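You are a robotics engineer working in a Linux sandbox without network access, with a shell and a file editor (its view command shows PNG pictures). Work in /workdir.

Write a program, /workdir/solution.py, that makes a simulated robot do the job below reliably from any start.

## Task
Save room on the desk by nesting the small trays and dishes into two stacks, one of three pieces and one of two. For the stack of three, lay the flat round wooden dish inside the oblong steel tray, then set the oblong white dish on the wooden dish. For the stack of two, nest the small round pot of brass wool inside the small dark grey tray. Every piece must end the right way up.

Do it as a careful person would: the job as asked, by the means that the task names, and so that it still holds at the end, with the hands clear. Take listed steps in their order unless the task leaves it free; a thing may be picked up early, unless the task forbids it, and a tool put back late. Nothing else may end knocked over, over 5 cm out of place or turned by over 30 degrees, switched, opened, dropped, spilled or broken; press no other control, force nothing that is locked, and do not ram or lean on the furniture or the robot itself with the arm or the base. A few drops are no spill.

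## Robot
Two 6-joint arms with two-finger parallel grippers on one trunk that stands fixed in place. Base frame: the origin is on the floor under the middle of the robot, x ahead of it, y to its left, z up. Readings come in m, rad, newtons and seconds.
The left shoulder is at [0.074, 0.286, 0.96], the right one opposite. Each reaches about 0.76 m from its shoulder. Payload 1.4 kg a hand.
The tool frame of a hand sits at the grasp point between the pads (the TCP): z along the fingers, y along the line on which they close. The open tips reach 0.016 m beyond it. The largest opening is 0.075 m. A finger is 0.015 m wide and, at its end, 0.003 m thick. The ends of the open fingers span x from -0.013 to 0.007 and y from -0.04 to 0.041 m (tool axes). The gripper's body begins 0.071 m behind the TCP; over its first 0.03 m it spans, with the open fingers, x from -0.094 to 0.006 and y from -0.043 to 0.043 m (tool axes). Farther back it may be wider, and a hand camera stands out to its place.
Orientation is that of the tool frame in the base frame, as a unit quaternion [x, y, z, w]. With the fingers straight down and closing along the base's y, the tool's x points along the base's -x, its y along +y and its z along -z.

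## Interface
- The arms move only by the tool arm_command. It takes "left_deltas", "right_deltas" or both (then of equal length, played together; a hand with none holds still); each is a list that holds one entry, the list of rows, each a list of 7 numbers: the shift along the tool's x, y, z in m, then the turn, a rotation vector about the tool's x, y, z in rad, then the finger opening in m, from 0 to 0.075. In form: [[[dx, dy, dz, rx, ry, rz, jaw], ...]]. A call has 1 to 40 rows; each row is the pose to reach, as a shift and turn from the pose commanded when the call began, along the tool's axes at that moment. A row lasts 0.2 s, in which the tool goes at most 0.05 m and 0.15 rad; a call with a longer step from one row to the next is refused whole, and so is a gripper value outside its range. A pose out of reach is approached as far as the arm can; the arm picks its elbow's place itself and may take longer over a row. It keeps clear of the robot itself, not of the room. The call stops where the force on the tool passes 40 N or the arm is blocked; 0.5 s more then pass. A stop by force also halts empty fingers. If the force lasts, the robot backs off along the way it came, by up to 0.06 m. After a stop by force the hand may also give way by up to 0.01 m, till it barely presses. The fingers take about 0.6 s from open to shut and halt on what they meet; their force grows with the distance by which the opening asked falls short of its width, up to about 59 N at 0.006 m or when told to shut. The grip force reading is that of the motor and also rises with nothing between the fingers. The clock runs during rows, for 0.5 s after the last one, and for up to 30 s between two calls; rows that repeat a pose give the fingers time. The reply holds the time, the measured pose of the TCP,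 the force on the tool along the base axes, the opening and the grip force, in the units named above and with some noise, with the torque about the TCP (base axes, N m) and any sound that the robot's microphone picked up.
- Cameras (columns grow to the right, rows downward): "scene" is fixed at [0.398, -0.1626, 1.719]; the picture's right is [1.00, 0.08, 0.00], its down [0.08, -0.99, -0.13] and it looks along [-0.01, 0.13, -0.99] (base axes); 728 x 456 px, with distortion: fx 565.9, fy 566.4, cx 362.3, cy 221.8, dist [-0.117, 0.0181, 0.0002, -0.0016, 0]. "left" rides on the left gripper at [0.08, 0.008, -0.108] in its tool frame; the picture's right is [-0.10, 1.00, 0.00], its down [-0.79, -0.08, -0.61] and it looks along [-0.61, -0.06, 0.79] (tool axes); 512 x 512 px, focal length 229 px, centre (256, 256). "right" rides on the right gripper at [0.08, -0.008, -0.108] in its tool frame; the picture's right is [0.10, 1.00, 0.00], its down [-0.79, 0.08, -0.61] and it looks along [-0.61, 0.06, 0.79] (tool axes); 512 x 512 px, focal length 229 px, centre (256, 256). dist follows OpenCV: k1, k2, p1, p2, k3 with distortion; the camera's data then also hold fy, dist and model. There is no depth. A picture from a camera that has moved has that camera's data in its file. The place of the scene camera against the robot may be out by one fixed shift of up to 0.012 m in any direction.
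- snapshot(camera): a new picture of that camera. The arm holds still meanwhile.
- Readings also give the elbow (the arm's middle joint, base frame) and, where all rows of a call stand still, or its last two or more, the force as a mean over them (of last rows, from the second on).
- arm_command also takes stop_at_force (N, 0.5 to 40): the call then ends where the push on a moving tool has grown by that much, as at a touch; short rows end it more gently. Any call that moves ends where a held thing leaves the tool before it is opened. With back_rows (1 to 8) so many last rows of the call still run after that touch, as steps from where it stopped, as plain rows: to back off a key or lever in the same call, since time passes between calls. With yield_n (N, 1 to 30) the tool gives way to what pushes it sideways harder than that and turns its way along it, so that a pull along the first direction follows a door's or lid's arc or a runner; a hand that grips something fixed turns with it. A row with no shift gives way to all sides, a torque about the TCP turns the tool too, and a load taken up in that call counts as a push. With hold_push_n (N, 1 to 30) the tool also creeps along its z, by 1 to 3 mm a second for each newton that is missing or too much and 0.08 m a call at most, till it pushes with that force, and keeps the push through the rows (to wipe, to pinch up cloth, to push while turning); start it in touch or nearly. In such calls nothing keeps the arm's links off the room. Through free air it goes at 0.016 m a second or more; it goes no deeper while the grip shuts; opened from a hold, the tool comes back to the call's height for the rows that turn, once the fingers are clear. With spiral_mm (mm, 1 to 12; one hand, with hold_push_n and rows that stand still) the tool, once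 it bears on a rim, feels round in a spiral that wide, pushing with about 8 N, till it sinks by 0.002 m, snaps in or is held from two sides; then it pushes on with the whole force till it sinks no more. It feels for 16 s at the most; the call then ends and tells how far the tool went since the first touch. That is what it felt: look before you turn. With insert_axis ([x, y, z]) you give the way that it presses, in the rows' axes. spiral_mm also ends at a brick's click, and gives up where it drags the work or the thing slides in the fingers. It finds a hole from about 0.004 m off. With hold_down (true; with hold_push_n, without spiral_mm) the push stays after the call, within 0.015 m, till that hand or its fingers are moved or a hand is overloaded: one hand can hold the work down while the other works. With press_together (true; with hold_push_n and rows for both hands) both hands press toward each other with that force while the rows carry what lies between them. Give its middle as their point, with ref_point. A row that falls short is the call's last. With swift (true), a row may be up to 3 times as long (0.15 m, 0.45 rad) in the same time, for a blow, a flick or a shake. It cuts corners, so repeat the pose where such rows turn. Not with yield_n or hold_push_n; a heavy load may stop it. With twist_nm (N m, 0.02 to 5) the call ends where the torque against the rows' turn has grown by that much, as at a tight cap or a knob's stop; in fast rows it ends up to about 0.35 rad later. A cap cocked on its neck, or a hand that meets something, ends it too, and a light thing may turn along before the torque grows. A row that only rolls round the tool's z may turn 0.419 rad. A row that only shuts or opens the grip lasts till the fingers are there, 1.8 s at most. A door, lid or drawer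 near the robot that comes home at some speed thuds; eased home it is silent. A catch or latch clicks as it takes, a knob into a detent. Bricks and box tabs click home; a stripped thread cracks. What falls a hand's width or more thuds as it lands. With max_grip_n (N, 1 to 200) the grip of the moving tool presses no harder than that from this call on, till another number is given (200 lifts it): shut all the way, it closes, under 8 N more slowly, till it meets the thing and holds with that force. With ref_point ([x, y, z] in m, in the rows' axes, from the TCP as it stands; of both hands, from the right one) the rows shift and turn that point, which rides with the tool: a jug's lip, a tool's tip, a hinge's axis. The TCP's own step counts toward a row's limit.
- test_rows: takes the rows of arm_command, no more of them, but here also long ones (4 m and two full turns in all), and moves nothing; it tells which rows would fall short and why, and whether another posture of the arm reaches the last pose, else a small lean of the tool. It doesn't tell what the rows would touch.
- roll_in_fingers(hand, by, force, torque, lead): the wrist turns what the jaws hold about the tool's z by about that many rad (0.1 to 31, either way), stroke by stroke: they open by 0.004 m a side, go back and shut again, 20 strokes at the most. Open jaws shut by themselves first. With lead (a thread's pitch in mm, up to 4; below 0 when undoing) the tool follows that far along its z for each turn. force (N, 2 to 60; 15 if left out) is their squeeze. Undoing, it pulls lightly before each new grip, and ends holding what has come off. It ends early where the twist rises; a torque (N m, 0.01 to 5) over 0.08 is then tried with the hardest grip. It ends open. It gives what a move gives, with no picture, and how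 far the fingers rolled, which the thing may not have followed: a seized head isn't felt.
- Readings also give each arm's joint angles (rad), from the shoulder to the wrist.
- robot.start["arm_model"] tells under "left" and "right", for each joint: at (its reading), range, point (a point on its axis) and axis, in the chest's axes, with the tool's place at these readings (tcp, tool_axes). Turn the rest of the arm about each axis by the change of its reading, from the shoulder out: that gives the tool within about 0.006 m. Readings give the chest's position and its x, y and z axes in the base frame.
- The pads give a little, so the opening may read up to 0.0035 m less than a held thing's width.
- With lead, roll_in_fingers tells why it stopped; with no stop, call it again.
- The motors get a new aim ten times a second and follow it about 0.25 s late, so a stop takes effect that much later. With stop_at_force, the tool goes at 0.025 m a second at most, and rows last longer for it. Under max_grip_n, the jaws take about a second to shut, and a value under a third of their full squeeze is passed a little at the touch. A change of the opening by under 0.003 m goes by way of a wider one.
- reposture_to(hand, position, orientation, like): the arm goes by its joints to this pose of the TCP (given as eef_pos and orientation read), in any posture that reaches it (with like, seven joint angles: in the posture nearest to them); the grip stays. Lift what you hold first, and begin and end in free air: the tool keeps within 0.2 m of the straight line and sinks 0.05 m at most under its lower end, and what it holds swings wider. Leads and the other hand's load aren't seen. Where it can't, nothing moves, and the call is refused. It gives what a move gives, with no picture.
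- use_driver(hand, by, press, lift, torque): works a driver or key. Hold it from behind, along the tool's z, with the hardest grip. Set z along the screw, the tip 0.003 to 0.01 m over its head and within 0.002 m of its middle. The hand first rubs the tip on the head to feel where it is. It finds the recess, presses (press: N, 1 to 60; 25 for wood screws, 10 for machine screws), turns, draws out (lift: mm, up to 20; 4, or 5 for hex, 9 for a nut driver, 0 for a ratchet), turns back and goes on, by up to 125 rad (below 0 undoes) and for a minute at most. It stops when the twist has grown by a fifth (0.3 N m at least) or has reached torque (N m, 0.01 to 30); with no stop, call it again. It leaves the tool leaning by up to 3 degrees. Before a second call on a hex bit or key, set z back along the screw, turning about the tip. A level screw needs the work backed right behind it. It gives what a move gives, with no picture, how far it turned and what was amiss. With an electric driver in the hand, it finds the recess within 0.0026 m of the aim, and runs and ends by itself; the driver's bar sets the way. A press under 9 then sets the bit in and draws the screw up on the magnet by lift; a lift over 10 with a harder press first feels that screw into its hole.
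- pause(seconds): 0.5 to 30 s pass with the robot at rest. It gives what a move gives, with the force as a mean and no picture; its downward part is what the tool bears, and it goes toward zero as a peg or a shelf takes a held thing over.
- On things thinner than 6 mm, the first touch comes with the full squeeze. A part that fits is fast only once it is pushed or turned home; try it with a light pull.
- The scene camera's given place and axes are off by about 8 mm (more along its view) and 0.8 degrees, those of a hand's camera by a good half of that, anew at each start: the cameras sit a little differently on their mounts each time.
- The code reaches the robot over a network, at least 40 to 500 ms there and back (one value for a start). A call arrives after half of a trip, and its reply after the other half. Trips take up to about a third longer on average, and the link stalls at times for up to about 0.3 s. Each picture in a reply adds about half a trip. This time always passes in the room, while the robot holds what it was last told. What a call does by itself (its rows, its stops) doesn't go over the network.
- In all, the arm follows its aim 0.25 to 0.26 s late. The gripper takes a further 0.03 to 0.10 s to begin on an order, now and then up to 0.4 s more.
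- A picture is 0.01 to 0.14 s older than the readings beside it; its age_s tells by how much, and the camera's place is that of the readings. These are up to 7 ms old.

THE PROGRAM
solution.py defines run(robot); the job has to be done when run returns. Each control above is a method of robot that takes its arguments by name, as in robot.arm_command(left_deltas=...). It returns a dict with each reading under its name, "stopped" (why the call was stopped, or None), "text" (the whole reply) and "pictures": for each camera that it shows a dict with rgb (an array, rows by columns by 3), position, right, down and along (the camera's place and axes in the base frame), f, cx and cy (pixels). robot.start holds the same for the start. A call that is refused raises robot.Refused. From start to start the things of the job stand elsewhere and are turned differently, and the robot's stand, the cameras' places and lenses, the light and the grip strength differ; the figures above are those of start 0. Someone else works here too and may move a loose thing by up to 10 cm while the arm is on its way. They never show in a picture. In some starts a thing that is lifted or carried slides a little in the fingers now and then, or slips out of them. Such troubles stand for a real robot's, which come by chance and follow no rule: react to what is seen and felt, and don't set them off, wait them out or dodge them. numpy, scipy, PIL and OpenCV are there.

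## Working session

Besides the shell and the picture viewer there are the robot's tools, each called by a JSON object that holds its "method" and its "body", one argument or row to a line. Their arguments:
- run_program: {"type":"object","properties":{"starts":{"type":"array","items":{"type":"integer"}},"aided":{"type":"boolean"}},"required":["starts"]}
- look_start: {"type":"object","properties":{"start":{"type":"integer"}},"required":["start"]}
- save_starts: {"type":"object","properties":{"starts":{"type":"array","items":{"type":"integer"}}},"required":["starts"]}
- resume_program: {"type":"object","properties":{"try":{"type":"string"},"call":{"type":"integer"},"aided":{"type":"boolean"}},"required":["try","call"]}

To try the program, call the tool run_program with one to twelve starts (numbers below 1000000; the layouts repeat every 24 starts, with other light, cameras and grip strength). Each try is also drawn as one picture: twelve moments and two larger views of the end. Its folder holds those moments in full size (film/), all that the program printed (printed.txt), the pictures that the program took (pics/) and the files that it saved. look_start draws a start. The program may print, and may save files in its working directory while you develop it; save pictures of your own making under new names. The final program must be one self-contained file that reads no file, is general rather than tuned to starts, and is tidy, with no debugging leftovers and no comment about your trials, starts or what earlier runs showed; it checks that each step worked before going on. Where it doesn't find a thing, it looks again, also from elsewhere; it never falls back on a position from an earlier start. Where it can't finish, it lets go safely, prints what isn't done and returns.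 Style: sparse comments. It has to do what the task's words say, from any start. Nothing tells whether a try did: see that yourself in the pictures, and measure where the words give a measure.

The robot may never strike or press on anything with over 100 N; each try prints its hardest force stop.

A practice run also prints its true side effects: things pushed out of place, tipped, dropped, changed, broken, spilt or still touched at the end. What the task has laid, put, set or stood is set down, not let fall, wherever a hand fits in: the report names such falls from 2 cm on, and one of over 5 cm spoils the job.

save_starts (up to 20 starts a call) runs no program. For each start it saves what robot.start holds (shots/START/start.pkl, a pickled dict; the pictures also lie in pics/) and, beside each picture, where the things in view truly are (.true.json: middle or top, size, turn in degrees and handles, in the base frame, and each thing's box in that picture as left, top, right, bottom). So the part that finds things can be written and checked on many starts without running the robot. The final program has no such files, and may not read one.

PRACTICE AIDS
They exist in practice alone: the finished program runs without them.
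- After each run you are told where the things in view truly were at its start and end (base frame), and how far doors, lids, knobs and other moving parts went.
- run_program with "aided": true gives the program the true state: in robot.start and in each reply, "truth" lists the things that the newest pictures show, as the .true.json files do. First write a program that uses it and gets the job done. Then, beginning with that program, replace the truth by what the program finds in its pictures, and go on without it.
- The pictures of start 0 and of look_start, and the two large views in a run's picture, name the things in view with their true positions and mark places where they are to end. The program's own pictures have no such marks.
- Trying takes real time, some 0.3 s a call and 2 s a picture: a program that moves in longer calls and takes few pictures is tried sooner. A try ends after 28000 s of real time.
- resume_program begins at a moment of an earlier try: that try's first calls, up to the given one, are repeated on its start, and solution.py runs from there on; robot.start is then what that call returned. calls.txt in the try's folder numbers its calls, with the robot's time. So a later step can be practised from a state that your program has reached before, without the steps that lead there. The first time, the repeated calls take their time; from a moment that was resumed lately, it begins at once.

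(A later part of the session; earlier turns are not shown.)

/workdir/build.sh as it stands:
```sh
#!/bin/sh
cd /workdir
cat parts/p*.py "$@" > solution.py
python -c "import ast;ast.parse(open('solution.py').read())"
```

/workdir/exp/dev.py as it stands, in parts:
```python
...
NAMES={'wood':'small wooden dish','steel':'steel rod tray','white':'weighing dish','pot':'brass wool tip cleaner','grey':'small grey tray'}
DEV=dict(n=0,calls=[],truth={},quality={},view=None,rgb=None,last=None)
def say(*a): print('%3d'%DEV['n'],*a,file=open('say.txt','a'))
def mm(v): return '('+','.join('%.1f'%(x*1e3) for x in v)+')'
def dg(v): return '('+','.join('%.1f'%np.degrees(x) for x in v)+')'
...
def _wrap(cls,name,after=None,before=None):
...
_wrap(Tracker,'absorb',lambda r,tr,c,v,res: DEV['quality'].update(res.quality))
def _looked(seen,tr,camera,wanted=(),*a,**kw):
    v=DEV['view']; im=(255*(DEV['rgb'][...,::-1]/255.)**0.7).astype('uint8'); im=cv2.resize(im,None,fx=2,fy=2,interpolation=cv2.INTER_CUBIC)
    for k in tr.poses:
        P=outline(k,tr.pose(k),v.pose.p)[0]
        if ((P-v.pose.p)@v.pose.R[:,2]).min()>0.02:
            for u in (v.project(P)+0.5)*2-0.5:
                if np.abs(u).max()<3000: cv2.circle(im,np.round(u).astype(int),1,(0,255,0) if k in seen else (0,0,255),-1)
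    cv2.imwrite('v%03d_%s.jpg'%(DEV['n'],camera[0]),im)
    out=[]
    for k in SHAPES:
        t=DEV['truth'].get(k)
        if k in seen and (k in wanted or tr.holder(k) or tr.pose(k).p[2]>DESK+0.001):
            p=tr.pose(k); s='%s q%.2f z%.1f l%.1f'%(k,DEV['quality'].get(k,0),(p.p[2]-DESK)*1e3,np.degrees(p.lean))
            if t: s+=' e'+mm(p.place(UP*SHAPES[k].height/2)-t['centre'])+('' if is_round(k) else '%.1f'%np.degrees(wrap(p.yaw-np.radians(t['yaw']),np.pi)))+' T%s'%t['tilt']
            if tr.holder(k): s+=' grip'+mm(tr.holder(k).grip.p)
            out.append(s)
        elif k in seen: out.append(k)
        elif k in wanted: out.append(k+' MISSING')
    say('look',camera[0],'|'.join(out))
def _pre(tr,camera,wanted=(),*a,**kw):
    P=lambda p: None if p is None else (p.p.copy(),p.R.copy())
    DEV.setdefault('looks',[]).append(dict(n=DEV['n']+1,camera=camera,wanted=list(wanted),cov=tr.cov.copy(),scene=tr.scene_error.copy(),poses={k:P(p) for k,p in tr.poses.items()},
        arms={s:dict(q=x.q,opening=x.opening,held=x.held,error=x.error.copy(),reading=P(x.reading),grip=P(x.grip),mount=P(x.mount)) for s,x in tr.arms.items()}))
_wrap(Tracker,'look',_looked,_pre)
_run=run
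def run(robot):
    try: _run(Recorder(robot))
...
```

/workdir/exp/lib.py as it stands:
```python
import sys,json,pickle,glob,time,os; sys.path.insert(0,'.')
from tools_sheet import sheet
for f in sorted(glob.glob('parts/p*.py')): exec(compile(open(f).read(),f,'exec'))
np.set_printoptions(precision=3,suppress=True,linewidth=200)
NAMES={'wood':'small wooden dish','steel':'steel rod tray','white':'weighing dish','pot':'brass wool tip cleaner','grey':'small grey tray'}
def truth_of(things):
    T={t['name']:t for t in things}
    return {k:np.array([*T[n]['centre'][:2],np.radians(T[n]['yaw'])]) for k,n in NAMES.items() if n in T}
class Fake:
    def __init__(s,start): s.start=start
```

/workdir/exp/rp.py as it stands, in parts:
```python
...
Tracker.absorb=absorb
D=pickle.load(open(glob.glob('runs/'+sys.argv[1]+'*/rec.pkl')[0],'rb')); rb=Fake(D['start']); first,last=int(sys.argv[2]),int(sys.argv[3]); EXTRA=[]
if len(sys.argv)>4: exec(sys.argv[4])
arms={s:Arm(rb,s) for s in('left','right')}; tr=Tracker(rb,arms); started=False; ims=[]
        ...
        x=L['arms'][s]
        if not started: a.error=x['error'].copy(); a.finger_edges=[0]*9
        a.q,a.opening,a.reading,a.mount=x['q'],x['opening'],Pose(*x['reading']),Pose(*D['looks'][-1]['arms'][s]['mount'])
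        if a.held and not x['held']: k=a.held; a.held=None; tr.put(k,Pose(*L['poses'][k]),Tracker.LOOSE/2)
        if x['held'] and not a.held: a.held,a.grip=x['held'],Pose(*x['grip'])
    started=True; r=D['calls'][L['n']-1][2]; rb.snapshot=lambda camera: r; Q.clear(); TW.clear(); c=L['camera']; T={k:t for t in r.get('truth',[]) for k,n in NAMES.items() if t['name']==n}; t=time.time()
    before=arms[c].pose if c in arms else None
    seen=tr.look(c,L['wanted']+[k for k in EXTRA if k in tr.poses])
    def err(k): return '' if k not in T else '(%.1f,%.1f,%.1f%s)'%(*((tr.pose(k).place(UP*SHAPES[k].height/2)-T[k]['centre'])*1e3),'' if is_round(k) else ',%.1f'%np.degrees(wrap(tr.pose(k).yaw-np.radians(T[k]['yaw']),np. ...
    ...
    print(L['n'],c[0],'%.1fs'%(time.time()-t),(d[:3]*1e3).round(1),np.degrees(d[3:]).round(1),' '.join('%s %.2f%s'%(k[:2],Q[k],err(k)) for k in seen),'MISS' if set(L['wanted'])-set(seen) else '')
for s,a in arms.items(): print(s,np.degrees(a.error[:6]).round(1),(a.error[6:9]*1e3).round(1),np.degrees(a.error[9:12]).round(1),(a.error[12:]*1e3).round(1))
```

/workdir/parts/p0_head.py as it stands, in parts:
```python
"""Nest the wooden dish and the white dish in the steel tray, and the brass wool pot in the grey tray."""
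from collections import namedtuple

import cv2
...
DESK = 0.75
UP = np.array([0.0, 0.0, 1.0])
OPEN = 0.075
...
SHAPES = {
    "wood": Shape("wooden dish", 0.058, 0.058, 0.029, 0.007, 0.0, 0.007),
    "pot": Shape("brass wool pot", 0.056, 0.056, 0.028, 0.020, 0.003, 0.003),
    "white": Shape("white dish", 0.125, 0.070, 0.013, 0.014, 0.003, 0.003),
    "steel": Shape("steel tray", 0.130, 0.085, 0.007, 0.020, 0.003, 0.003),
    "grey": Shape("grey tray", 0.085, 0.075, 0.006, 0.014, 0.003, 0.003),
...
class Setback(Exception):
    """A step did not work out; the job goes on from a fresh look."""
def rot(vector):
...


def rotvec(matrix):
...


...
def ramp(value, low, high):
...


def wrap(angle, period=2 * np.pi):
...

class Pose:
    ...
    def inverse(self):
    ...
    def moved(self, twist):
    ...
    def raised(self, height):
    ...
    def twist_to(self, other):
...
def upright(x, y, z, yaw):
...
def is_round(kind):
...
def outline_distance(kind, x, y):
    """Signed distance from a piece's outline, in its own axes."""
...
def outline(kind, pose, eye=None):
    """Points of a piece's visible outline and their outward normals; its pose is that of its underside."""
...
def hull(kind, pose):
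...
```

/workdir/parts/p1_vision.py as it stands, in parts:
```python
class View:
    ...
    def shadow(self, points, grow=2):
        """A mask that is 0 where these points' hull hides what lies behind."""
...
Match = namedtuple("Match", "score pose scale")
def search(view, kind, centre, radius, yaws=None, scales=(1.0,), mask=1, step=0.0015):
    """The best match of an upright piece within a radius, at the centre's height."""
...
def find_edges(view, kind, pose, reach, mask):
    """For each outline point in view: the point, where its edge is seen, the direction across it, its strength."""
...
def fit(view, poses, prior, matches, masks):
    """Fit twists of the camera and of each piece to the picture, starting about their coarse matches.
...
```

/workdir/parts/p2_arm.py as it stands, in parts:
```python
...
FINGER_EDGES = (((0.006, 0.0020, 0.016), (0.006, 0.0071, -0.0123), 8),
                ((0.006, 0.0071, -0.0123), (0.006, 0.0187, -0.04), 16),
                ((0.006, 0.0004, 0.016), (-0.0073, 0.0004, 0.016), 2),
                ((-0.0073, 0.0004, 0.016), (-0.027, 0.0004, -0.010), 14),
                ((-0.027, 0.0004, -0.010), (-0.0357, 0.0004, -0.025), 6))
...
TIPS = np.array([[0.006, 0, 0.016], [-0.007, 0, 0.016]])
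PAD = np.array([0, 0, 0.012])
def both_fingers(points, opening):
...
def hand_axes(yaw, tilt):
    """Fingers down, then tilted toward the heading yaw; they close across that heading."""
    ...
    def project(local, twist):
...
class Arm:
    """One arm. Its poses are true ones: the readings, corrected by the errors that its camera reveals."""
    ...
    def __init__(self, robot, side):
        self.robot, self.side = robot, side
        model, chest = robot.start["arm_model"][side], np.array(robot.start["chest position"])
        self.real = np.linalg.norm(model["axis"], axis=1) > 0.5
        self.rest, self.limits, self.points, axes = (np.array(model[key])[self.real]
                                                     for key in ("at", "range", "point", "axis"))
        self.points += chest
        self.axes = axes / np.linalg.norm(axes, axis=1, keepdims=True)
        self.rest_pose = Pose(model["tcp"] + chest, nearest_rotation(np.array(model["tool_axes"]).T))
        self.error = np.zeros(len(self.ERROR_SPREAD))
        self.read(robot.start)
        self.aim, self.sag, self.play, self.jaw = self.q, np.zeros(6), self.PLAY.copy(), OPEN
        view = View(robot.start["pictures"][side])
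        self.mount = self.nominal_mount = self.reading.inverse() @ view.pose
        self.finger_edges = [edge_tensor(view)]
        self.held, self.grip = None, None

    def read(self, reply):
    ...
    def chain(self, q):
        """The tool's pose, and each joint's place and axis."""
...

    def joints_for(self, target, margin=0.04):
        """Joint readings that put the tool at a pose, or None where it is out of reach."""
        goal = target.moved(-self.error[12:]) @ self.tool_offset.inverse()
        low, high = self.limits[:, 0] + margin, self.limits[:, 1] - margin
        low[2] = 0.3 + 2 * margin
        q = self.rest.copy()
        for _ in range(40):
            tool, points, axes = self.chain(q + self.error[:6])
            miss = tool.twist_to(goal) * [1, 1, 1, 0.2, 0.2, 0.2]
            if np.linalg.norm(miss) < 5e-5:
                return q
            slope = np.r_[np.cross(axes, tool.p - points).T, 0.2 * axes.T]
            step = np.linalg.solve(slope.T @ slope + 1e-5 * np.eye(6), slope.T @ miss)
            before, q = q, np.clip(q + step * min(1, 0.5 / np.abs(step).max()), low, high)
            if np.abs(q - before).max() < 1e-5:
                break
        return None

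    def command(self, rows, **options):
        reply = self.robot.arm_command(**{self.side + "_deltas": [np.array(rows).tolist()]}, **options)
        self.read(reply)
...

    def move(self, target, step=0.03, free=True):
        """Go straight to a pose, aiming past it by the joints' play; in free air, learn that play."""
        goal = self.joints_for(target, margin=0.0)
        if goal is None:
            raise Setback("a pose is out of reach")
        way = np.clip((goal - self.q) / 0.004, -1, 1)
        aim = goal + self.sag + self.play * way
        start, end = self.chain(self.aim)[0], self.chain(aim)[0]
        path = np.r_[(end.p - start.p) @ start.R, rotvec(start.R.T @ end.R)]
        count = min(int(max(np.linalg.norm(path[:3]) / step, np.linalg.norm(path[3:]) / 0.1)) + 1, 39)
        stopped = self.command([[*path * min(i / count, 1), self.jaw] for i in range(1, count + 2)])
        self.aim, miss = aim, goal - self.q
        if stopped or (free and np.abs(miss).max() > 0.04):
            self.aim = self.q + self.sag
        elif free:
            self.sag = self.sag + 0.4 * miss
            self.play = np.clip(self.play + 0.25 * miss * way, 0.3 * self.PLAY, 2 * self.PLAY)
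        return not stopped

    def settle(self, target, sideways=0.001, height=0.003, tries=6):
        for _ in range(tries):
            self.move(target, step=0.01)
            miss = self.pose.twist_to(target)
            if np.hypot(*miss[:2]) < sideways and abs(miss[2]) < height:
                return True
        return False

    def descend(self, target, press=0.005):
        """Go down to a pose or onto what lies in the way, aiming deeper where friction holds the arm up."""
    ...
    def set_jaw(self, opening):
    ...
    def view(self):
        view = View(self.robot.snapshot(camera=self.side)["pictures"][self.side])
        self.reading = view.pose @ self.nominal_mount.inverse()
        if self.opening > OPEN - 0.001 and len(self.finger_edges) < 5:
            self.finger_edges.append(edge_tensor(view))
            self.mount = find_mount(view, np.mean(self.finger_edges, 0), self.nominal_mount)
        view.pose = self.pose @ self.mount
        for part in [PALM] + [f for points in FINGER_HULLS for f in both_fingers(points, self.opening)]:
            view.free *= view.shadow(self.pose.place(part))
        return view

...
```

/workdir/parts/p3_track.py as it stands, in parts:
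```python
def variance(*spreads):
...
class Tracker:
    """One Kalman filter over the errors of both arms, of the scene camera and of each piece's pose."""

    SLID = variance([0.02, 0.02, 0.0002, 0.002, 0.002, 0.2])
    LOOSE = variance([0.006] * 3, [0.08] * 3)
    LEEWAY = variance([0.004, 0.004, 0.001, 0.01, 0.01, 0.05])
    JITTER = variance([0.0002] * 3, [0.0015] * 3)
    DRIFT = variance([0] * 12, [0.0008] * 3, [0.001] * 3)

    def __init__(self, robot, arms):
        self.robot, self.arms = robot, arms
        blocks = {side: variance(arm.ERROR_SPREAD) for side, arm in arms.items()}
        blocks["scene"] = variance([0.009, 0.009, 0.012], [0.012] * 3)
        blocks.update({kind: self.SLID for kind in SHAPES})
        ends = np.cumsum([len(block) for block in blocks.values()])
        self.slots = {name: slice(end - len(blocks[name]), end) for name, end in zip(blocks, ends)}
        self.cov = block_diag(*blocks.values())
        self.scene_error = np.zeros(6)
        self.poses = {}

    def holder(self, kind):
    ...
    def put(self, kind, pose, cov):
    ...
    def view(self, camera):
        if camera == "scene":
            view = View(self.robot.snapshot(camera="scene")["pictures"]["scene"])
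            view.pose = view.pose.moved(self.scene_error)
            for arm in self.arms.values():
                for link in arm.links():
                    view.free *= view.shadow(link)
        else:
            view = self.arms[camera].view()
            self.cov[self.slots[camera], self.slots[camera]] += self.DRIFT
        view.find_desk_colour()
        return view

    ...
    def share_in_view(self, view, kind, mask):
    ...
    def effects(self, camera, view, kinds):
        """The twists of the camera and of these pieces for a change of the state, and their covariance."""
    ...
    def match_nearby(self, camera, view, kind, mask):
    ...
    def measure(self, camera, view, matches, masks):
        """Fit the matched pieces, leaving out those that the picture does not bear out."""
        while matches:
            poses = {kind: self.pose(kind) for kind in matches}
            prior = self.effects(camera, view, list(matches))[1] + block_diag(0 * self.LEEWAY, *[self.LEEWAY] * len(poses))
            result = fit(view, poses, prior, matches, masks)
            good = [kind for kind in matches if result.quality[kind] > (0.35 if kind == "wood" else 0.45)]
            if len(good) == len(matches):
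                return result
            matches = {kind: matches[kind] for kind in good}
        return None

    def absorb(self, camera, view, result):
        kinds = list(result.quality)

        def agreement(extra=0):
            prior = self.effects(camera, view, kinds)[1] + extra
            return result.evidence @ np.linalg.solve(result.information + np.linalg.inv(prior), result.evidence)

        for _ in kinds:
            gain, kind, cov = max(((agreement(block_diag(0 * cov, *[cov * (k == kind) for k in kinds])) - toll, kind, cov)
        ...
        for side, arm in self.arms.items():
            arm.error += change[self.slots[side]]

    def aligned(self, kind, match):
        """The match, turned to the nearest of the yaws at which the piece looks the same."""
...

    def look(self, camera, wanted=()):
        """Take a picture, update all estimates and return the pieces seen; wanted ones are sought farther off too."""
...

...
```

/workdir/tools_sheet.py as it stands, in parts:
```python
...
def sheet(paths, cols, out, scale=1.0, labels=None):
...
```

```bash
cd /workdir; cp -r parts parts_ctx2; python - <<'E'
import re
def sub(f,a,b,n=1):
    s=open(f).read(); assert s.count(a)>=1,(f,a); open(f,'w').write(s.replace(a,b,n))
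h='parts/p0_head.py'
sub(h,"from collections import namedtuple\n","from collections import Counter, namedtuple\nfrom contextlib import suppress\n")
a='parts/p2_arm.py'
sub(a,'''    def joints_for(self, target, margin=0.04):
        """Joint readings that put the tool at a pose, or None where it is out of reach."""''','''    def joints_for(self, target, margin=0.0):
        """Joint readings that bring the tool nearest to a pose, and whether it gets there."""''')
sub(a,'''                return q
''','''                return q, True
''')
sub(a,'''                break
        return None

    def command''','''                break
        return q, False

    def command''')
s=open(a).read()
i=s.index('    def move(self'); j=s.index('    def settle(self')
s=s[:i]+'''    def move(self, target, step=0.03, free=True):
        """Go straight to a pose, aiming past it by the joints' play; in free air, learn that play."""
        goal = self.joints_for(target)[0]
        way = np.clip((goal - self.q) / 0.004, -1, 1)
        aim = goal + self.sag + self.play * way
        (start, _, axes), end = self.chain(self.aim), self.chain(aim)[0]
        shift, turn = (end.p - start.p) @ start.R, rotvec(start.R.T @ end.R)
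        if np.linalg.norm(turn) > 1.5 and (start.R @ turn)[2] * ((aim - self.aim) @ axes)[2] < 0:
            turn *= 1 - 2 * np.pi / np.linalg.norm(turn)  # the wrist has to go the long way round
        count = min(int(max(np.linalg.norm(shift) / step, np.linalg.norm(turn) / 0.1)) + 1, 39)
        stopped = self.command([[*np.r_[shift, turn] * min(i / count, 1), self.jaw] for i in range(1, count + 2)])
        self.travel += np.linalg.norm(shift) + 0.2 * np.linalg.norm(turn)
        self.aim, miss = aim, goal - self.q
        if stopped or (free and np.abs(miss).max() > 0.04):
            self.aim = self.q + self.sag
        elif free:
            self.sag = self.sag + 0.4 * miss
            self.play = np.clip(self.play + 0.25 * miss * way, 0.3 * self.PLAY, 2 * self.PLAY)
        if stopped:
            raise Setback(f"the {self.side} arm was stopped ({stopped})")

'''+s[j:]
s=s.replace('''    def settle(self, target, sideways=0.001, height=0.003, tries=6):
        for _ in range(tries):
            self.move(target, step=0.01)
            miss = self.pose.twist_to(target)
            if np.hypot(*miss[:2]) < sideways and abs(miss[2]) < height:
                return True
        return False
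''','''    def settle(self, target, sideways=0.0015):
        for _ in range(4):
            self.move(target, step=0.01)
            miss = self.pose.twist_to(target)
            if np.hypot(*miss[:2]) < sideways and abs(miss[2]) < 0.003:
                break
''')
s=s.replace("        self.reading = view.pose @ self.nominal_mount.inverse()\n","")
s=s.replace("        self.held, self.grip = None, None\n","        self.held, self.grip, self.travel = None, None, 0.0\n")
open(a,'w').write(s)

t='parts/p3_track.py'
sub(t,"    DRIFT = variance([0] * 12, [0.0008] * 3, [0.001] * 3)\n","    DRIFT = variance([0] * 12, [0.0015] * 3, [0.003] * 3)\n")
sub(t,'''            view = self.arms[camera].view()
            self.cov[self.slots[camera], self.slots[camera]] += self.DRIFT
''','''            arm, slot = self.arms[camera], self.slots[camera]
            view = arm.view()
            self.cov[slot, slot] += self.DRIFT * min(0.2 + arm.travel / 0.04, 3)
            arm.travel = 0.0
''')
s=open(t).read()
i=s.index('    def look(self')
s=s[:i]+'''    def look(self, camera, watched=(), sought=()):
        """Take a picture, update all estimates and return the pieces seen.

        Watched pieces count even when largely hidden; sought ones are looked for farther off as well.
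        """
        view = self.view(camera)
        masks = {kind: self.mask(view, kind) for kind in self.poses}
        matches = {}
        for kind in self.poses:
            if self.holder(kind):
                self.put(kind, self.pose(kind), self.LOOSE / 4)
            share, wanted = self.share_in_view(view, kind, masks[kind]), kind in watched or kind in sought
            near = camera == "scene" or np.linalg.norm(self.pose(kind).p - view.pose.p) < 0.45
            if near and share > (0.25 if wanted else 0.6):
                match = self.match_nearby(camera, view, kind, masks[kind])
                if match.score > 0.2 * share:
                    matches[kind] = self.aligned(kind, match)
                elif kind in watched:
                    matches[kind] = Match(0.0, self.pose(kind), 1.0)
        result = self.measure(camera, view, matches, masks)
        seen = list(result.quality) if result else []
        if result:
            self.absorb(camera, view, result)
        for kind in sought:
            if kind not in seen and self.seek(camera, view, kind, seen):
                seen.append(kind)
        return seen

    def seek(self, camera, view, kind, seen):
        """Search widely for a piece, away from the pieces already seen."""
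        before, cov = self.poses.get(kind), self.cov.copy()
        wide = camera == "scene" or before is None
        centre, radius = ([0.47, -0.03], 0.38) if wide else (before.p[:2], 0.125)
        mask = 1
        for other in seen:
            if SHAPES[other].length < SHAPES[kind].length or self.holder(other) or not is_round(kind):
                mask = mask * view.shadow(hull(other, self.pose(other)), 0)
        match = search(view, kind, np.r_[centre, DESK], radius, mask=mask)
        if match.score > 0.25:
            self.put(kind, match.pose, self.SLID + self.LOOSE * (kind in self.handled))
            result = self.measure(camera, view, {kind: match}, {kind: mask})
            if result and result.quality[kind] > self.SURE[kind] + 0.1:
                self.absorb(camera, view, result)
                return True
        self.cov = cov
        self.poses.pop(kind, None)
        if before is not None:
            self.poses[kind] = before
        return False
'''
s=s.replace('''            good = [kind for kind in matches if result.quality[kind] > (0.35 if kind == "wood" else 0.45)]''','''            good = [kind for kind in matches if result.quality[kind] > self.SURE[kind]]''')
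s=s.replace('''    DRIFT = variance(''','''    SURE = {kind: 0.4 if kind == "wood" else 0.55 for kind in SHAPES}
    DRIFT = variance(''')
s=s.replace("        self.poses = {}\n","        self.poses, self.handled = {}, set()\n")
s=s.replace('''            arm.error += change[self.slots[side]]
''','''            arm.error += change[self.slots[side]]
        view.pose = view.pose.moved(effects[:6] @ change)
''')
open(t,'w').write(s)
E
cat > parts/p4_job.py <<'E'


STEPS = {"wood": "steel", "white": "steel", "pot": "grey"}
TIP_HEIGHT = {"wood": -0.002, "white": 0.0065, "pot": 0.008}
HELD_WIDTH = {"wood": (0.050, 0.061), "white": (0.0008, 0.0045), "pot": (0.048, 0.059)}
FLOOR = 0.004
TRIES = 7
PARKED = {"left": Pose([0.3, 0.42, 1.0], hand_axes(0.3, 0)), "right": Pose([0.3, -0.45, 0.98], hand_axes(-0.3, 0))}
VANTAGES = (("left", 0.38, 0.12), ("right", 0.38, -0.18), ("right", 0.5, -0.02), ("left", 0.26, 0.0))
SWINGS = np.radians([0, -15, 15, -35, 35, -60, 60])

Plan = namedtuple("Plan", "cost arm grip style")


def grip_on(kind, yaw, tilt, wall):
    """A piece's pose in the tool frame: round ones are held across, the white dish by one long wall."""
    axes, s = hand_axes(yaw, tilt), SHAPES[kind]
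    p = [0, wall * (s.width - s.wall) / 2, 0] - axes @ PAD
    p[2] = TIP_HEIGHT[kind] - (TIPS @ axes.T)[:, 2].min()
    return Pose(p, axes).inverse()


def jaw_for(kind):
    return OPEN if is_round(kind) else 0.03


def backed(pose, distance):
    """Drawn back, half along the fingers and half upward."""
    return Pose(pose.p + distance * (UP - pose.R[:, 2]) / 2, pose.R)


def beside(pose, distance):
    return Pose(pose.p + distance * pose.R[:, 1], pose.R)


def shifted(kind, before, after):
    change = before.twist_to(after)
    return np.linalg.norm(change[:2]) > 0.012 or (not is_round(kind) and abs(wrap(change[5], np.pi)) > 0.1)


class Planner:
    """Chooses the arm and the grip from where the pieces stand."""

    def __init__(self, arms, tracker):
        self.arms, self.tracker = arms, tracker
        self.failed = Counter()

    def seat(self, kind, grip, turn):
        """Where a piece comes to rest in its tray.

        The white dish is a touch longer than the tray's opening: the end under the hand camera goes down
        onto the wooden dish and the other end lies on the rim.
        """
        tray = self.tracker.pose(STEPS[kind])
        middle = upright(*tray.p[:2], DESK, tray.yaw + turn)
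        if is_round(kind):
            return middle.raised(FLOOR)
        end, wall = np.sign(grip.R[0, 0]), np.sign(grip.inverse().p[1])
        return middle @ Pose([-0.0055 * end, -0.0005 * wall, 0.0143], rot([0, 0.105 * end, 0]))

    def crowding(self, tool, opening, kinds):
        """How far the fingers and the camera come within a safe margin of these pieces' walls."""
        edge = np.array([np.add(a, np.subtract(b, a) * t) for a, b, _ in FINGER_EDGES for t in (0, 0.25, 0.5, 0.75)])
        points = tool.place(np.vstack(both_fingers(edge, opening) + [[[0.1, y, -0.095] for y in (-0.03, 0, 0.03)]]))
        worst = 0.0
        for kind in kinds:
            x, y, z = self.tracker.pose(kind).inverse().place(points).T
            s = SHAPES[kind]
            gap = np.maximum(np.abs(outline_distance(kind, x, y) + s.wall / 2) - s.wall / 2, z - s.height)
            worst = max(worst, 0.008 - gap.min())
        return worst

    @staticmethod
    def strain(arm, tool, margin=0.04):
        """A cost for reaching down to a pose; infinite where the arm can't."""
        costs = []
        for pose in (tool, tool.raised(0.05)):
            q, reached = arm.joints_for(pose, margin)
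            if not reached or pose.place(np.array([0.11, 0, -0.11]))[0] < 0.2:
                return np.inf
            room = np.minimum(q - arm.limits[:, 0], arm.limits[:, 1] - q).min()
            costs.append(ramp(q[2], 0.8, 0.35) + ramp(room, 0.25, 0) + 0.1 * abs(q[5]) + 0.2 * abs(q[4] - np.pi / 2))
        return max(costs)

    def bearing(self, arm, kind):
        """The heading from the shoulder to a piece, in the piece's axes."""
        pose = self.tracker.pose(kind)
        return np.arctan2(*(pose.p - arm.points[0])[1::-1]) - pose.yaw

    def best_turn(self, arm, kind, grip, margin=0.04):
        """The cost of putting a piece so held in its tray, and its turn against the tray."""
        def cost(turn):
            tool = self.seat(kind, grip, turn) @ grip.inverse()
            tight = self.crowding(tool, SHAPES[kind].width, [STEPS[kind]]) if is_round(kind) else 0
            return self.strain(arm, tool, margin) + 60 * tight

        heading = grip.inverse().yaw + np.pi
        turns = self.bearing(arm, STEPS[kind]) + SWINGS - heading if is_round(kind) else (0, np.pi)
        return min((cost(turn), turn) for turn in turns)

    def best_plan(self, kind):
        piece, plans = self.tracker.pose(kind), []
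        others = [other for other in self.tracker.poses if other != kind]
        for arm in self.arms.values():
            if is_round(kind):
                families = [(self.bearing(arm, kind) + SWINGS, 0)]
            else:
                families = [([yaw], wall) for yaw in (0, np.pi) for wall in (-1, 1)]
            for tilt in np.radians([-15, 0, 8, 15, 22, 28, 34, 40, 46, 53]):
                for family, (yaws, wall) in enumerate(families):
                    def pick_cost(yaw):
                        tool = piece @ grip_on(kind, yaw, tilt, wall).inverse()
                        return self.strain(arm, tool) + 200 * self.crowding(tool, jaw_for(kind), others)

                    cost, yaw = min((pick_cost(yaw), yaw) for yaw in yaws)
                    if cost < np.inf:
                        grip, style = grip_on(kind, yaw, tilt, wall), (kind, arm.side, tilt, family)
                        cost += self.best_turn(arm, kind, grip)[0] + 1.5 * abs(tilt) + 2 * tilt ** 2
                        plans.append(Plan(cost + 0.3 * self.failed[style], arm, grip, style))
        plans = [plan for plan in plans if plan.cost < np.inf]
        if not plans:
            raise Setback(f"neither arm can take the {SHAPES[kind].name} to its tray")
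        return min(plans, key=lambda plan: plan.cost)

    def carry_height(self, kind):
        """Low, yet clear of the pieces on the way."""
        way, tops = np.linspace(self.tracker.pose(kind).p, self.tracker.pose(STEPS[kind]).p, 20), [DESK + 0.022]
        for other, pose in self.tracker.poses.items():
            gap = outline_distance(other, *pose.inverse().place(way).T[:2]).min() - SHAPES[kind].length / 2
            if other != kind and gap < 0.015:
                tops.append(hull(other, pose)[:, 2].max())
        return max(tops) + 0.011
E
cat > parts/p5_job.py <<'E'


class Job:
    def __init__(self, robot):
        self.arms = {side: Arm(robot, side) for side in PARKED}
        self.tracker = Tracker(robot, self.arms)
        self.planner = Planner(self.arms, self.tracker)
        self.troubles = (Setback, robot.Refused)
        self.done = {}
        self.taken = self.lifted = None

    def park(self, arm):
        if np.linalg.norm(arm.pose.p - PARKED[arm.side].p) > 0.05:
            arm.move(PARKED[arm.side], step=0.045)

    def in_tray_axes(self, kind):
        tray = self.tracker.pose(STEPS[kind])
        return upright(*tray.p[:2], DESK, tray.yaw).inverse() @ self.tracker.pose(kind)

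    def over_tray(self, kind):
        known = kind in self.tracker.poses and STEPS[kind] in self.tracker.poses
        return known and outline_distance(STEPS[kind], *self.in_tray_axes(kind).p[:2]) < 0

    def seated(self, kind):
        pose, tray = self.in_tray_axes(kind), STEPS[kind]
        if is_round(kind):
            inside = outline_distance(tray, *outline(kind, pose)[0].T[:2]).max() < -0.001
            return inside and np.hypot(*pose.p[:2]) < 0.013 and pose.p[2] < FLOOR + 0.005 and pose.lean < 0.16
        low, high = sorted((pose.place(np.array([[x, -0.03, 0], [x, 0.03, 0]])) for x in (-0.055, 0.055)),
                           key=lambda end: end[:, 2].sum())
        inside = outline_distance(tray, low[:, 0], low[:, 1]).max() < 0
        return inside and abs(pose.p[1]) < 0.007 and low[:, 2].max() < 0.0145 < high[:, 2].min()

    def locate(self, kinds, watched=()):
        """Find pieces from above, else with the hand cameras; those not found are forgotten."""
        seen = self.tracker.look("scene", watched, kinds)
        for side, x, y in VANTAGES:
            missing = [kind for kind in kinds if kind not in seen]
            if missing:
                for kind in missing:
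                    self.tracker.poses.pop(kind, None)
                self.arms[side].move(Pose([x, y, DESK + 0.17], hand_axes(0, 0.4)), step=0.045)
                seen += self.tracker.look(side, sought=missing)
                self.park(self.arms[side])
        return seen

    def survey(self):
        """Find the pieces with the arms out of the way, and reopen steps whose piece has since been moved."""
        poses = self.tracker.poses
        for arm in self.arms.values():
            self.park(arm)
        if not self.over_tray("white"):
            self.locate(["pot", "white", "steel", "grey"])
        elif "steel" not in self.locate(["pot", "white", "grey"], ["steel"]) and "white" in poses:
            if shifted("steel", poses["steel"], poses["white"]):
                self.tracker.put("steel", upright(*poses["white"].p[:2], DESK, poses["white"].yaw), Tracker.SLID)
        covered = "wood" in self.done and self.over_tray("white")
        if not covered:
            self.locate(["wood"])
        for kind in list(self.done):
            if not (kind == "wood" and covered) and (kind not in poses or shifted(kind, self.done[kind], poses[kind])):
                del self.done[kind]

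    def approach(self, kind, plan):
        """Bring the open fingers to their grip; False if the piece is moved meanwhile."""
        arm, planned = plan.arm, self.tracker.pose(kind)

        def grasp():
            return self.tracker.pose(kind) @ plan.grip.inverse()

        def still_there():
            if kind not in self.tracker.look(arm.side, sought=[kind]):
                raise Setback(f"the {SHAPES[kind].name} is not in sight")
            return not shifted(kind, planned, self.tracker.pose(kind))

        for distance, arm.jaw in ((0.15, OPEN), (0.08, OPEN), (0.035, jaw_for(kind))):
            arm.move(backed(grasp(), distance))
            if not still_there():
                return False
        for _ in range(4):
            arm.settle(backed(grasp(), 0.02), sideways=0.002)
            arm.descend(grasp())
            if not still_there():
                return False
            miss = arm.pose.twist_to(grasp())
            across = miss[:3] @ arm.pose.R[:, 1]
            if abs(across) < 0.004 and np.linalg.norm(miss[:2] - across * arm.pose.R[:2, 1]) < 0.003 and miss[2] > -0.003:
                return True
        raise Setback(f"the fingers do not get round the {SHAPES[kind].name}")

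    @staticmethod
    def holds(arm, kind):
        return HELD_WIDTH[kind][0] < arm.opening < HELD_WIDTH[kind][1]

    def watch(self, arm, *others, sought=()):
        """Look at the held piece, which may have slid in the fingers."""
        kind = arm.held
        if not self.holds(arm, kind):
            raise Setback(f"the {SHAPES[kind].name} slipped out")
        seen = self.tracker.look(arm.side, [kind, *others], sought)
        if kind not in seen:
            raise Setback(f"the {SHAPES[kind].name} does not sit in the fingers as it should")
        return seen

    def pick(self, kind):
        for _ in range(4):
            plan = self.planner.best_plan(kind)
            arm = plan.arm
            for other in self.arms.values():
                if other is not arm:
                    self.park(other)
            self.planner.failed[plan.style] += 1
            if self.approach(kind, plan):
                break
            self.planner.failed[plan.style] -= 1
            arm.move(backed(arm.pose, np.clip(DESK + 0.15 - arm.pose.p[2], 0, 0.1)))
            self.tracker.look(arm.side, sought=[kind])
        else:
            raise Setback(f"the {SHAPES[kind].name} keeps moving")
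        self.tracker.handled.add(kind)
        arm.set_jaw(0.0)
        if not self.holds(arm, kind):
            raise Setback(f"the fingers did not close on the {SHAPES[kind].name}")
        piece = self.tracker.pose(kind)
        lift = self.planner.carry_height(kind) - hull(kind, piece)[:, 2].min()
        self.taken, self.lifted = arm.pose, arm.pose.raised(lift)
        arm.held, arm.grip = kind, arm.pose.inverse() @ piece
        arm.move(self.lifted, step=0.015)
        self.watch(arm)
        return arm

    def carry(self, arm):
        """Bring the held piece to where the hand camera sees its tray; returns its turn against the tray."""
        kind, tray = arm.held, STEPS[arm.held]
        contents = ["wood"] if kind == "white" and "wood" in self.tracker.poses else []
        for _ in range(4):
            cost, turn = self.planner.best_turn(arm, kind, arm.grip, margin=0.01)
            if cost == np.inf:
                raise Setback(f"the {SHAPES[tray].name} is out of reach with this grip")
            expected, seat = self.tracker.pose(tray), self.planner.seat(kind, arm.grip, turn)
            tool = seat.raised(self.planner.carry_height(kind) - hull(kind, seat)[:, 2].min()) @ arm.grip.inverse()
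            if kind == "white":
                views = [beside(tool, aside * np.sign(arm.grip.p[1])) for aside in (0.06, -0.075, 0.03, 0)]
                tool = next((view for view in views if self.planner.strain(arm, view, 0.01) < np.inf), tool)
            arm.move(tool)
            if tray not in self.watch(arm, sought=contents + [tray]) and tray not in self.tracker.look("scene", sought=[tray]):
                del self.tracker.poses[tray]
                raise Setback(f"the {SHAPES[tray].name} is not in sight")
            if not shifted(tray, expected, self.tracker.pose(tray)):
                if contents and not self.seated("wood"):
                    del self.done["wood"]
                    raise Setback("the wooden dish has left the middle of its tray")
                return turn
        raise Setback(f"the {SHAPES[tray].name} keeps moving")

    def place(self, arm, turn):
        kind, tray = arm.held, STEPS[arm.held]
        rim = DESK + SHAPES[tray].height - hull(kind, self.planner.seat(kind, arm.grip, turn))[:, 2].min()
        tolerance = 0.002 if kind == "white" else 0.0025

        def tool(above):
            return self.planner.seat(kind, arm.grip, turn).raised(above) @ arm.grip.inverse()

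        def hover(above):
            for _ in range(4):
                arm.settle(tool(above))
                self.watch(arm, tray)
                miss = self.tracker.pose(kind).twist_to(tool(above) @ arm.grip)
                if np.hypot(*miss[:2]) < tolerance and np.abs(miss[3:] * [1, 1, kind == "white"]).max() < 0.03:
                    return

        for _ in range(3):
            arm.move(tool(rim + 0.011), step=0.02)
            self.watch(arm, tray)
            hover(rim + 0.004)
            if kind == "white":
                arm.move(tool(0.006), step=0.006, free=False)
                self.watch(arm, tray)
            arm.descend(tool(-0.001), press=0.004)
            self.watch(arm, tray)
            if self.seated(kind):
                return
            arm.move(arm.pose.raised(max(tool(rim + 0.008).p[2] - arm.pose.p[2], 0.005)), step=0.015)
        raise Setback(f"the {SHAPES[kind].name} does not go into the {SHAPES[tray].name}")

    def let_go(self, arm):
        """Open just enough to come free, rise, then open fully."""
        if arm.held:
            self.tracker.put(arm.held, self.tracker.pose(arm.held), Tracker.LOOSE)
            arm.held = None
        if arm.jaw == 0:
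            arm.set_jaw(min(arm.opening + 0.008, OPEN))
        if arm.pose.p[2] < DESK + 0.12:
            arm.move(arm.pose.raised(0.035), step=0.015)
            arm.jaw = OPEN
            arm.move(backed(arm.pose, 0.05))
        arm.jaw = OPEN

    def check(self, arm, kind):
        """Look at a piece in its tray from two sides, and note its step as done if it sits well."""
        start, sightings = arm.pose, 0
        for aside in (0, 0.05, -0.05):
            if sightings < 2:
                arm.move(beside(start, aside))
                sightings += kind in self.tracker.look(arm.side, [kind, STEPS[kind]])
        if sightings and self.seated(kind):
            self.done[kind] = self.tracker.pose(kind)
        return kind in self.done

    def nest(self, kind):
        for needed in (kind, STEPS[kind]):
            if needed not in self.tracker.poses:
                raise Setback(f"the {SHAPES[needed].name} is nowhere in sight")
        if self.over_tray(kind):
            plan = self.planner.best_plan(kind)
            self.tracker.put(kind, self.tracker.pose(kind), Tracker.LOOSE)
            plan.arm.move(backed(self.tracker.pose(kind) @ plan.grip.inverse(), 0.1))
            if self.check(plan.arm, kind):
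                return
        arm = self.pick(kind)
        self.place(arm, self.carry(arm))
        self.let_go(arm)
        if kind == "white":
            self.tracker.poses.pop("wood", None)
        if not self.check(arm, kind):
            raise Setback(f"the {SHAPES[kind].name} does not sit well")

    def recover(self):
        """Put a held piece back where it was taken, and lift the hands clear."""
        for arm in self.arms.values():
            with suppress(*self.troubles):
                if arm.held and arm.opening > HELD_WIDTH[arm.held][0]:
                    arm.move(arm.pose.raised(self.lifted.p[2] - arm.pose.p[2]), step=0.015)
                    arm.move(self.lifted)
                    arm.descend(self.taken)
            with suppress(*self.troubles):
                self.let_go(arm)

    def next_step(self, tries):
        return next((kind for kind in STEPS if kind not in self.done and tries[kind] < TRIES
                     and (kind != "white" or "wood" in self.done)), None)


def run(robot):
    job, tries = Job(robot), Counter()
    for _ in range(len(STEPS) * TRIES + 4):
        try:
            job.survey()
            kind = job.next_step(tries)
            if kind is None:
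                break
            tries[kind] += 1
            job.nest(kind)
        except job.troubles as trouble:
            print(f"Setback: {trouble}.")
            job.recover()
    for kind, tray in STEPS.items():
        if kind not in job.done:
            print(f"Not done: the {SHAPES[kind].name} is not nested in the {SHAPES[tray].name}.")
    if len(job.done) == len(STEPS):
        print("Both stacks are done.")
E
python - <<'E'
s=open('/workdir/exp/dev.py').read()
s=s.replace("def _looked(seen,tr,camera,wanted=(),*a,**kw):\n","def _looked(seen,tr,camera,watched=(),sought=()):\n    wanted=list(watched)+list(sought)\n")
s=s.replace("def _pre(tr,camera,wanted=(),*a,**kw):","def _pre(tr,camera,watched=(),sought=()):")
s=s.replace("wanted=list(wanted),cov","watched=list(watched),sought=list(sought),handled=set(tr.handled),cov").replace("held=x.held,","held=x.held,travel=x.travel,")
s=s.replace("_run=run\n",'''def _plan(p,pl,kind):
    g=p.grip.inverse(); say('PLAN',kind,p.arm.side,'tilt %.0f'%np.degrees(p.style[2]),'family',p.style[3],'cost %.2f'%p.cost)
_wrap(Planner,'best_plan',_plan)
def _seated(r,job,kind):
    p=job.in_tray_axes(kind); T=DEV['truth']; s=''
    if kind in T and STEPS[kind] in T:
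        a,b=T[kind],T[STEPS[kind]]; s='true '+mm(upright(*b['centre'][:2],DESK,np.radians(b['yaw'])).inverse().place(np.array(a['centre'])-UP*SHAPES[kind].height/2))+' tilt %s'%a['tilt']
    say('SEATED' if r else 'UNSEATED',kind,mm(p.p),dg(p.R[2,:2]),'' if is_round(kind) else 'yaw %.1f'%np.degrees(wrap(p.yaw,np.pi)),s)
_wrap(Job,'seated',_seated)
_print=print
def print(*a,**k):
    if 'file' not in k: say('PRINT',*a)
    _print(*a,**k)
_run=run
''')
open('/workdir/exp/dev.py','w').write(s)
s=open('/workdir/exp/rp.py').read()
s=s.replace("if not started: a.error","a.travel=x.get('travel',0.03)\n        if not started: a.error").replace("Tracker.LOOSE/2","Tracker.LOOSE")
s=s.replace("seen=tr.look(c,L['wanted']+[k for k in EXTRA if k in tr.poses])","L['wanted']=L.get('wanted') or L.get('watched',[])+L.get('sought',[]); tr.handled=L.get('handled',set())\n    for k in list(tr.poses):\n        if k not in L['poses']: del tr.poses[k]\n    seen=tr.look(c,L.get('watched',L['wanted'])+[k for k in EXTRA if k in tr.poses],L.get('sought',[]))")
open('/workdir/exp/rp.py','w').write(s)
E
python exp/rp.py 013 46 72
```

```text
46 l 0.2s [-0.7 -0.7  0.2] [-0.  -0.   0.1] wo 0.87(1.6,6.1,1.6) wh 0.90(0.0,6.9,0.2,-0.4) st 0.95(0.7,6.8,0.0,0.2) 
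48 l 0.5s [ 1.6  1.  -0.8] [ 0.  0. -0.] wo 0.73(2.0,6.0,1.4) wh 0.94(1.2,6.7,0.4,0.2) st 0.92(1.0,6.8,0.0,0.1) 
50 l 0.4s [ 2.4  2.6 -0.7] [ 0.  -0.2 -0.1] wh 0.90(2.2,4.8,-3.1,0.3) st 0.72(1.8,6.4,0.0,-0.0) 
52 l 0.4s [-0.2  0.4 -0.9] [-0.  -0.1 -0.3] wh 0.97(1.6,4.5,-4.6,-0.3) st 0.66(1.7,6.4,0.1,0.0) 
54 l 0.4s [-0. -0.  0.] [-0. -0. -0.] wh 0.87(1.4,4.2,-4.8,-0.5) MISS
56 l 0.4s [-0. -0.  0.] [-0. -0. -0.] wh 0.89(2.5,6.2,-4.0,-0.3) MISS
58 l 0.5s [-0. -0. -0.] [ 0. -0.  0.] wh 0.87(2.6,5.8,-4.3,-0.4) MISS
60 l 0.4s [ 0. -0. -0.] [0. 0. 0.] wh 0.92(1.8,4.9,-3.7,-0.5) MISS
62 l 0.5s [ 0. -0. -0.] [ 0. -0.  0.] wh 0.85(1.5,5.1,-3.5,-0.6) MISS
64 l 0.5s [0. 0. 0.] [-0.  0. -0.] wh 0.81(1.8,5.4,-3.5,-0.3) MISS
66 l 0.5s [-0.  0.  0.] [-0.  0.  0.] wh 0.87(2.2,4.3,-3.0,-0.5) MISS
68 l 0.5s [-0. -0. -0.] [ 0. -0.  0.] wh 0.92(2.4,4.2,-3.5,-0.4) MISS
72 l 0.6s [0.5 0.1 1.9] [ 0.1  0.  -0. ] wh 0.91(2.4,5.0,0.4,-0.2) MISS
left [ 0.2  0.5 -0.4 -1.3 -1.3 -0.2] [ 0.2 -0.7  0. ] [ 1.2 -0.9  0.7] [ -3.    1.5  -0.6 -53.6 -23.5  10.2]
right [-0.  -0.1  0.5  0.   0.  -0.1] [ 0.1  0.  -0.2] [ 0.1 -0.4 -0.2] [  1.1   8.9   0.1  -4.7 -19.5  21.6]
```

```bash
cd /workdir; cat >> exp/rp.py <<'E'
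if ims: sheet([i for i,_ in ims],min(3,len(ims)),'viz/a.jpg',SCALE,[l for _,l in ims])
E
python - <<'E'
s=open('/workdir/exp/rp.py').read()
s=s.replace("EXTRA=[]\n","EXTRA=[]; SHOW=[]; BOX=(100,50,420,400); SCALE=0.5; FITS=[]\n_fit=fit\ndef fit(view,poses,prior,matches,masks):\n    r=_fit(view,poses,prior,matches,masks); FITS.append((view,view.pose,poses,masks,matches,r)); return r\n")
s=s.replace("Q.clear(); TW.clear();","Q.clear(); TW.clear(); FITS.clear();")
s=s.replace("for s,a in arms.items(): print(s,","""    if L['n'] in SHOW and FITS:
        v,p0,poses,masks,matches,res=FITS[0]; v.pose=p0.moved(res.twist[:6]); K=4
        im=cv2.resize((255*(r['pictures'][c]['rgb'][...,::-1]/255.)**0.7).astype('uint8'),None,fx=K,fy=K,interpolation=cv2.INTER_CUBIC)
        print('   first fit',{k:(round(q,2),round(matches[k].score,2),matches[k].scale) for k,q in res.quality.items()},(res.twist.reshape(-1,6)*1e3).round(1).tolist())
        for i,k in enumerate(poses,1):
            P=poses[k].moved(res.twist[6*i:6*i+6]); px=lambda u: np.round((u+0.5)*K-0.5).astype(int)
            for u in v.project(outline(k,P,v.pose.p)[0]): cv2.circle(im,px(u),2,(255,128,0),-1)
            pts,tg,ac,st=find_edges(v,k,P,2,masks[k])
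            for u,w,a in zip(tg,st,v.project(pts)): cv2.circle(im,px(u),3,(0,255,0) if w>0.5 and np.linalg.norm(u-a)<1.2 else (0,0,255),-1)
        ims.append((im[BOX[1]*K:BOX[3]*K,BOX[0]*K:BOX[2]*K],str(L['n'])))
if 0:
  for s,a in arms.items(): print(s,""")
open('/workdir/exp/rp.py','w').write(s)
E
python exp/rp.py 013 46 72 "SHOW=[50,54,72];BOX=(170,50,410,330);SCALE=0.68"
```

```text
46 l 0.3s [-0.7 -0.7  0.2] [-0.  -0.   0.1] wo 0.87(1.6,6.1,1.6) wh 0.90(0.0,6.9,0.2,-0.4) st 0.95(0.7,6.8,0.0,0.2) 
48 l 0.5s [ 1.6  1.  -0.8] [ 0.  0. -0.] wo 0.73(2.0,6.0,1.4) wh 0.94(1.2,6.7,0.4,0.2) st 0.92(1.0,6.8,0.0,0.1) 
50 l 0.4s [ 2.4  2.6 -0.7] [ 0.  -0.2 -0.1] wh 0.90(2.2,4.8,-3.1,0.3) st 0.72(1.8,6.4,0.0,-0.0) 
   first fit {'white': (np.float32(0.9), 0.28, np.float64(0.97)), 'steel': (np.float32(0.72), 0.25, np.float64(1.0))} [[0.4, 0.5, -0.1, 0.3, -0.4, -0.5], [0.4, 0.4, 0.2, 2.6, 1.1, 0.2], [-1.6, -2.7, 0.0, -0.3, -0.3, 0.1]]
52 l 0.4s [-0.2  0.4 -0.9] [-0.  -0.1 -0.3] wh 0.97(1.6,4.5,-4.6,-0.3) st 0.66(1.7,6.4,0.1,0.0) 
54 l 0.4s [-0. -0.  0.] [-0. -0. -0.] wh 0.87(1.4,4.2,-4.8,-0.5) MISS
   first fit {'white': (np.float32(0.9), 0.29, np.float64(0.97)), 'steel': (np.float32(0.44), 0.17, np.float64(0.97))} [[-0.1, 0.0, -0.5, -0.2, -0.0, 0.1], [-0.0, -0.0, -0.3, 1.6, -0.5, 0.2], [0.2, -0.4, 0.1, 0.5, 0.2, -5.6]]
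56 l 0.4s [-0. -0.  0.] [-0. -0. -0.] wh 0.89(2.5,6.2,-4.0,-0.3) MISS
58 l 0.5s [-0. -0. -0.] [ 0. -0.  0.] wh 0.87(2.6,5.8,-4.3,-0.4) MISS
60 l 0.5s [ 0. -0. -0.] [0. 0. 0.] wh 0.92(1.8,4.9,-3.7,-0.5) MISS
62 l 0.5s [ 0. -0. -0.] [ 0. -0.  0.] wh 0.85(1.5,5.1,-3.5,-0.6) MISS
64 l 0.5s [0. 0. 0.] [-0.  0. -0.] wh 0.81(1.8,5.4,-3.5,-0.3) MISS
66 l 0.5s [-0.  0.  0.] [-0.  0.  0.] wh 0.87(2.2,4.3,-3.0,-0.5) MISS
68 l 0.5s [-0. -0. -0.] [ 0. -0.  0.] wh 0.92(2.4,4.2,-3.5,-0.4) MISS
72 l 0.6s [0.5 0.1 1.9] [ 0.1  0.  -0. ] wh 0.91(2.4,5.0,0.4,-0.2) MISS
   first fit {'white': (np.float32(0.69), 0.59, np.float64(1.03)), 'steel': (np.float32(0.25), 0.19, np.float64(1.0))} [[2.2, -1.9, -2.1, -2.3, -2.1, 0.2], [0.1, 0.4, 4.1, 58.2, 54.7, -11.7], [-2.1, 1.6, -0.0, -0.4, -0.4, -10.5]]
```

View /workdir/viz/a.jpg

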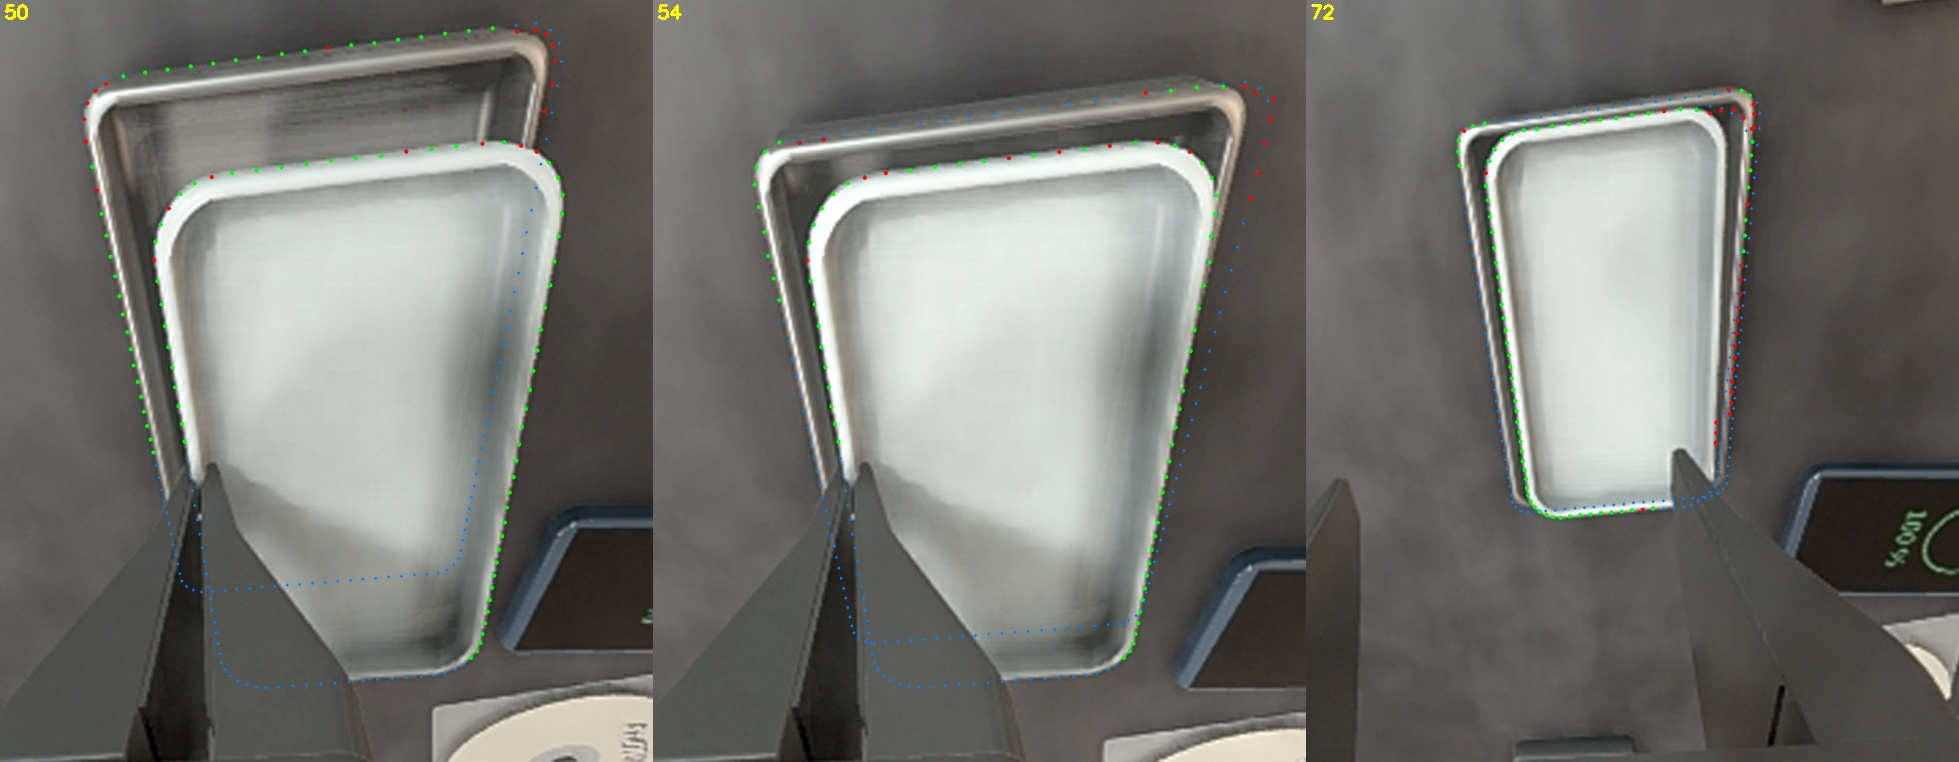

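```bash
cd /workdir; ./build.sh exp/dev.py; python - <<'E'
exec(open('/workdir/exp/lib.py').read())
import json
print(max(t.get('tilt',0) for s in range(40) for t in json.load(open(f'shots/{s}/pics/000_scene.true.json'))['things'] if t['name'] in NAMES.values()))
E
```

```text
0
```

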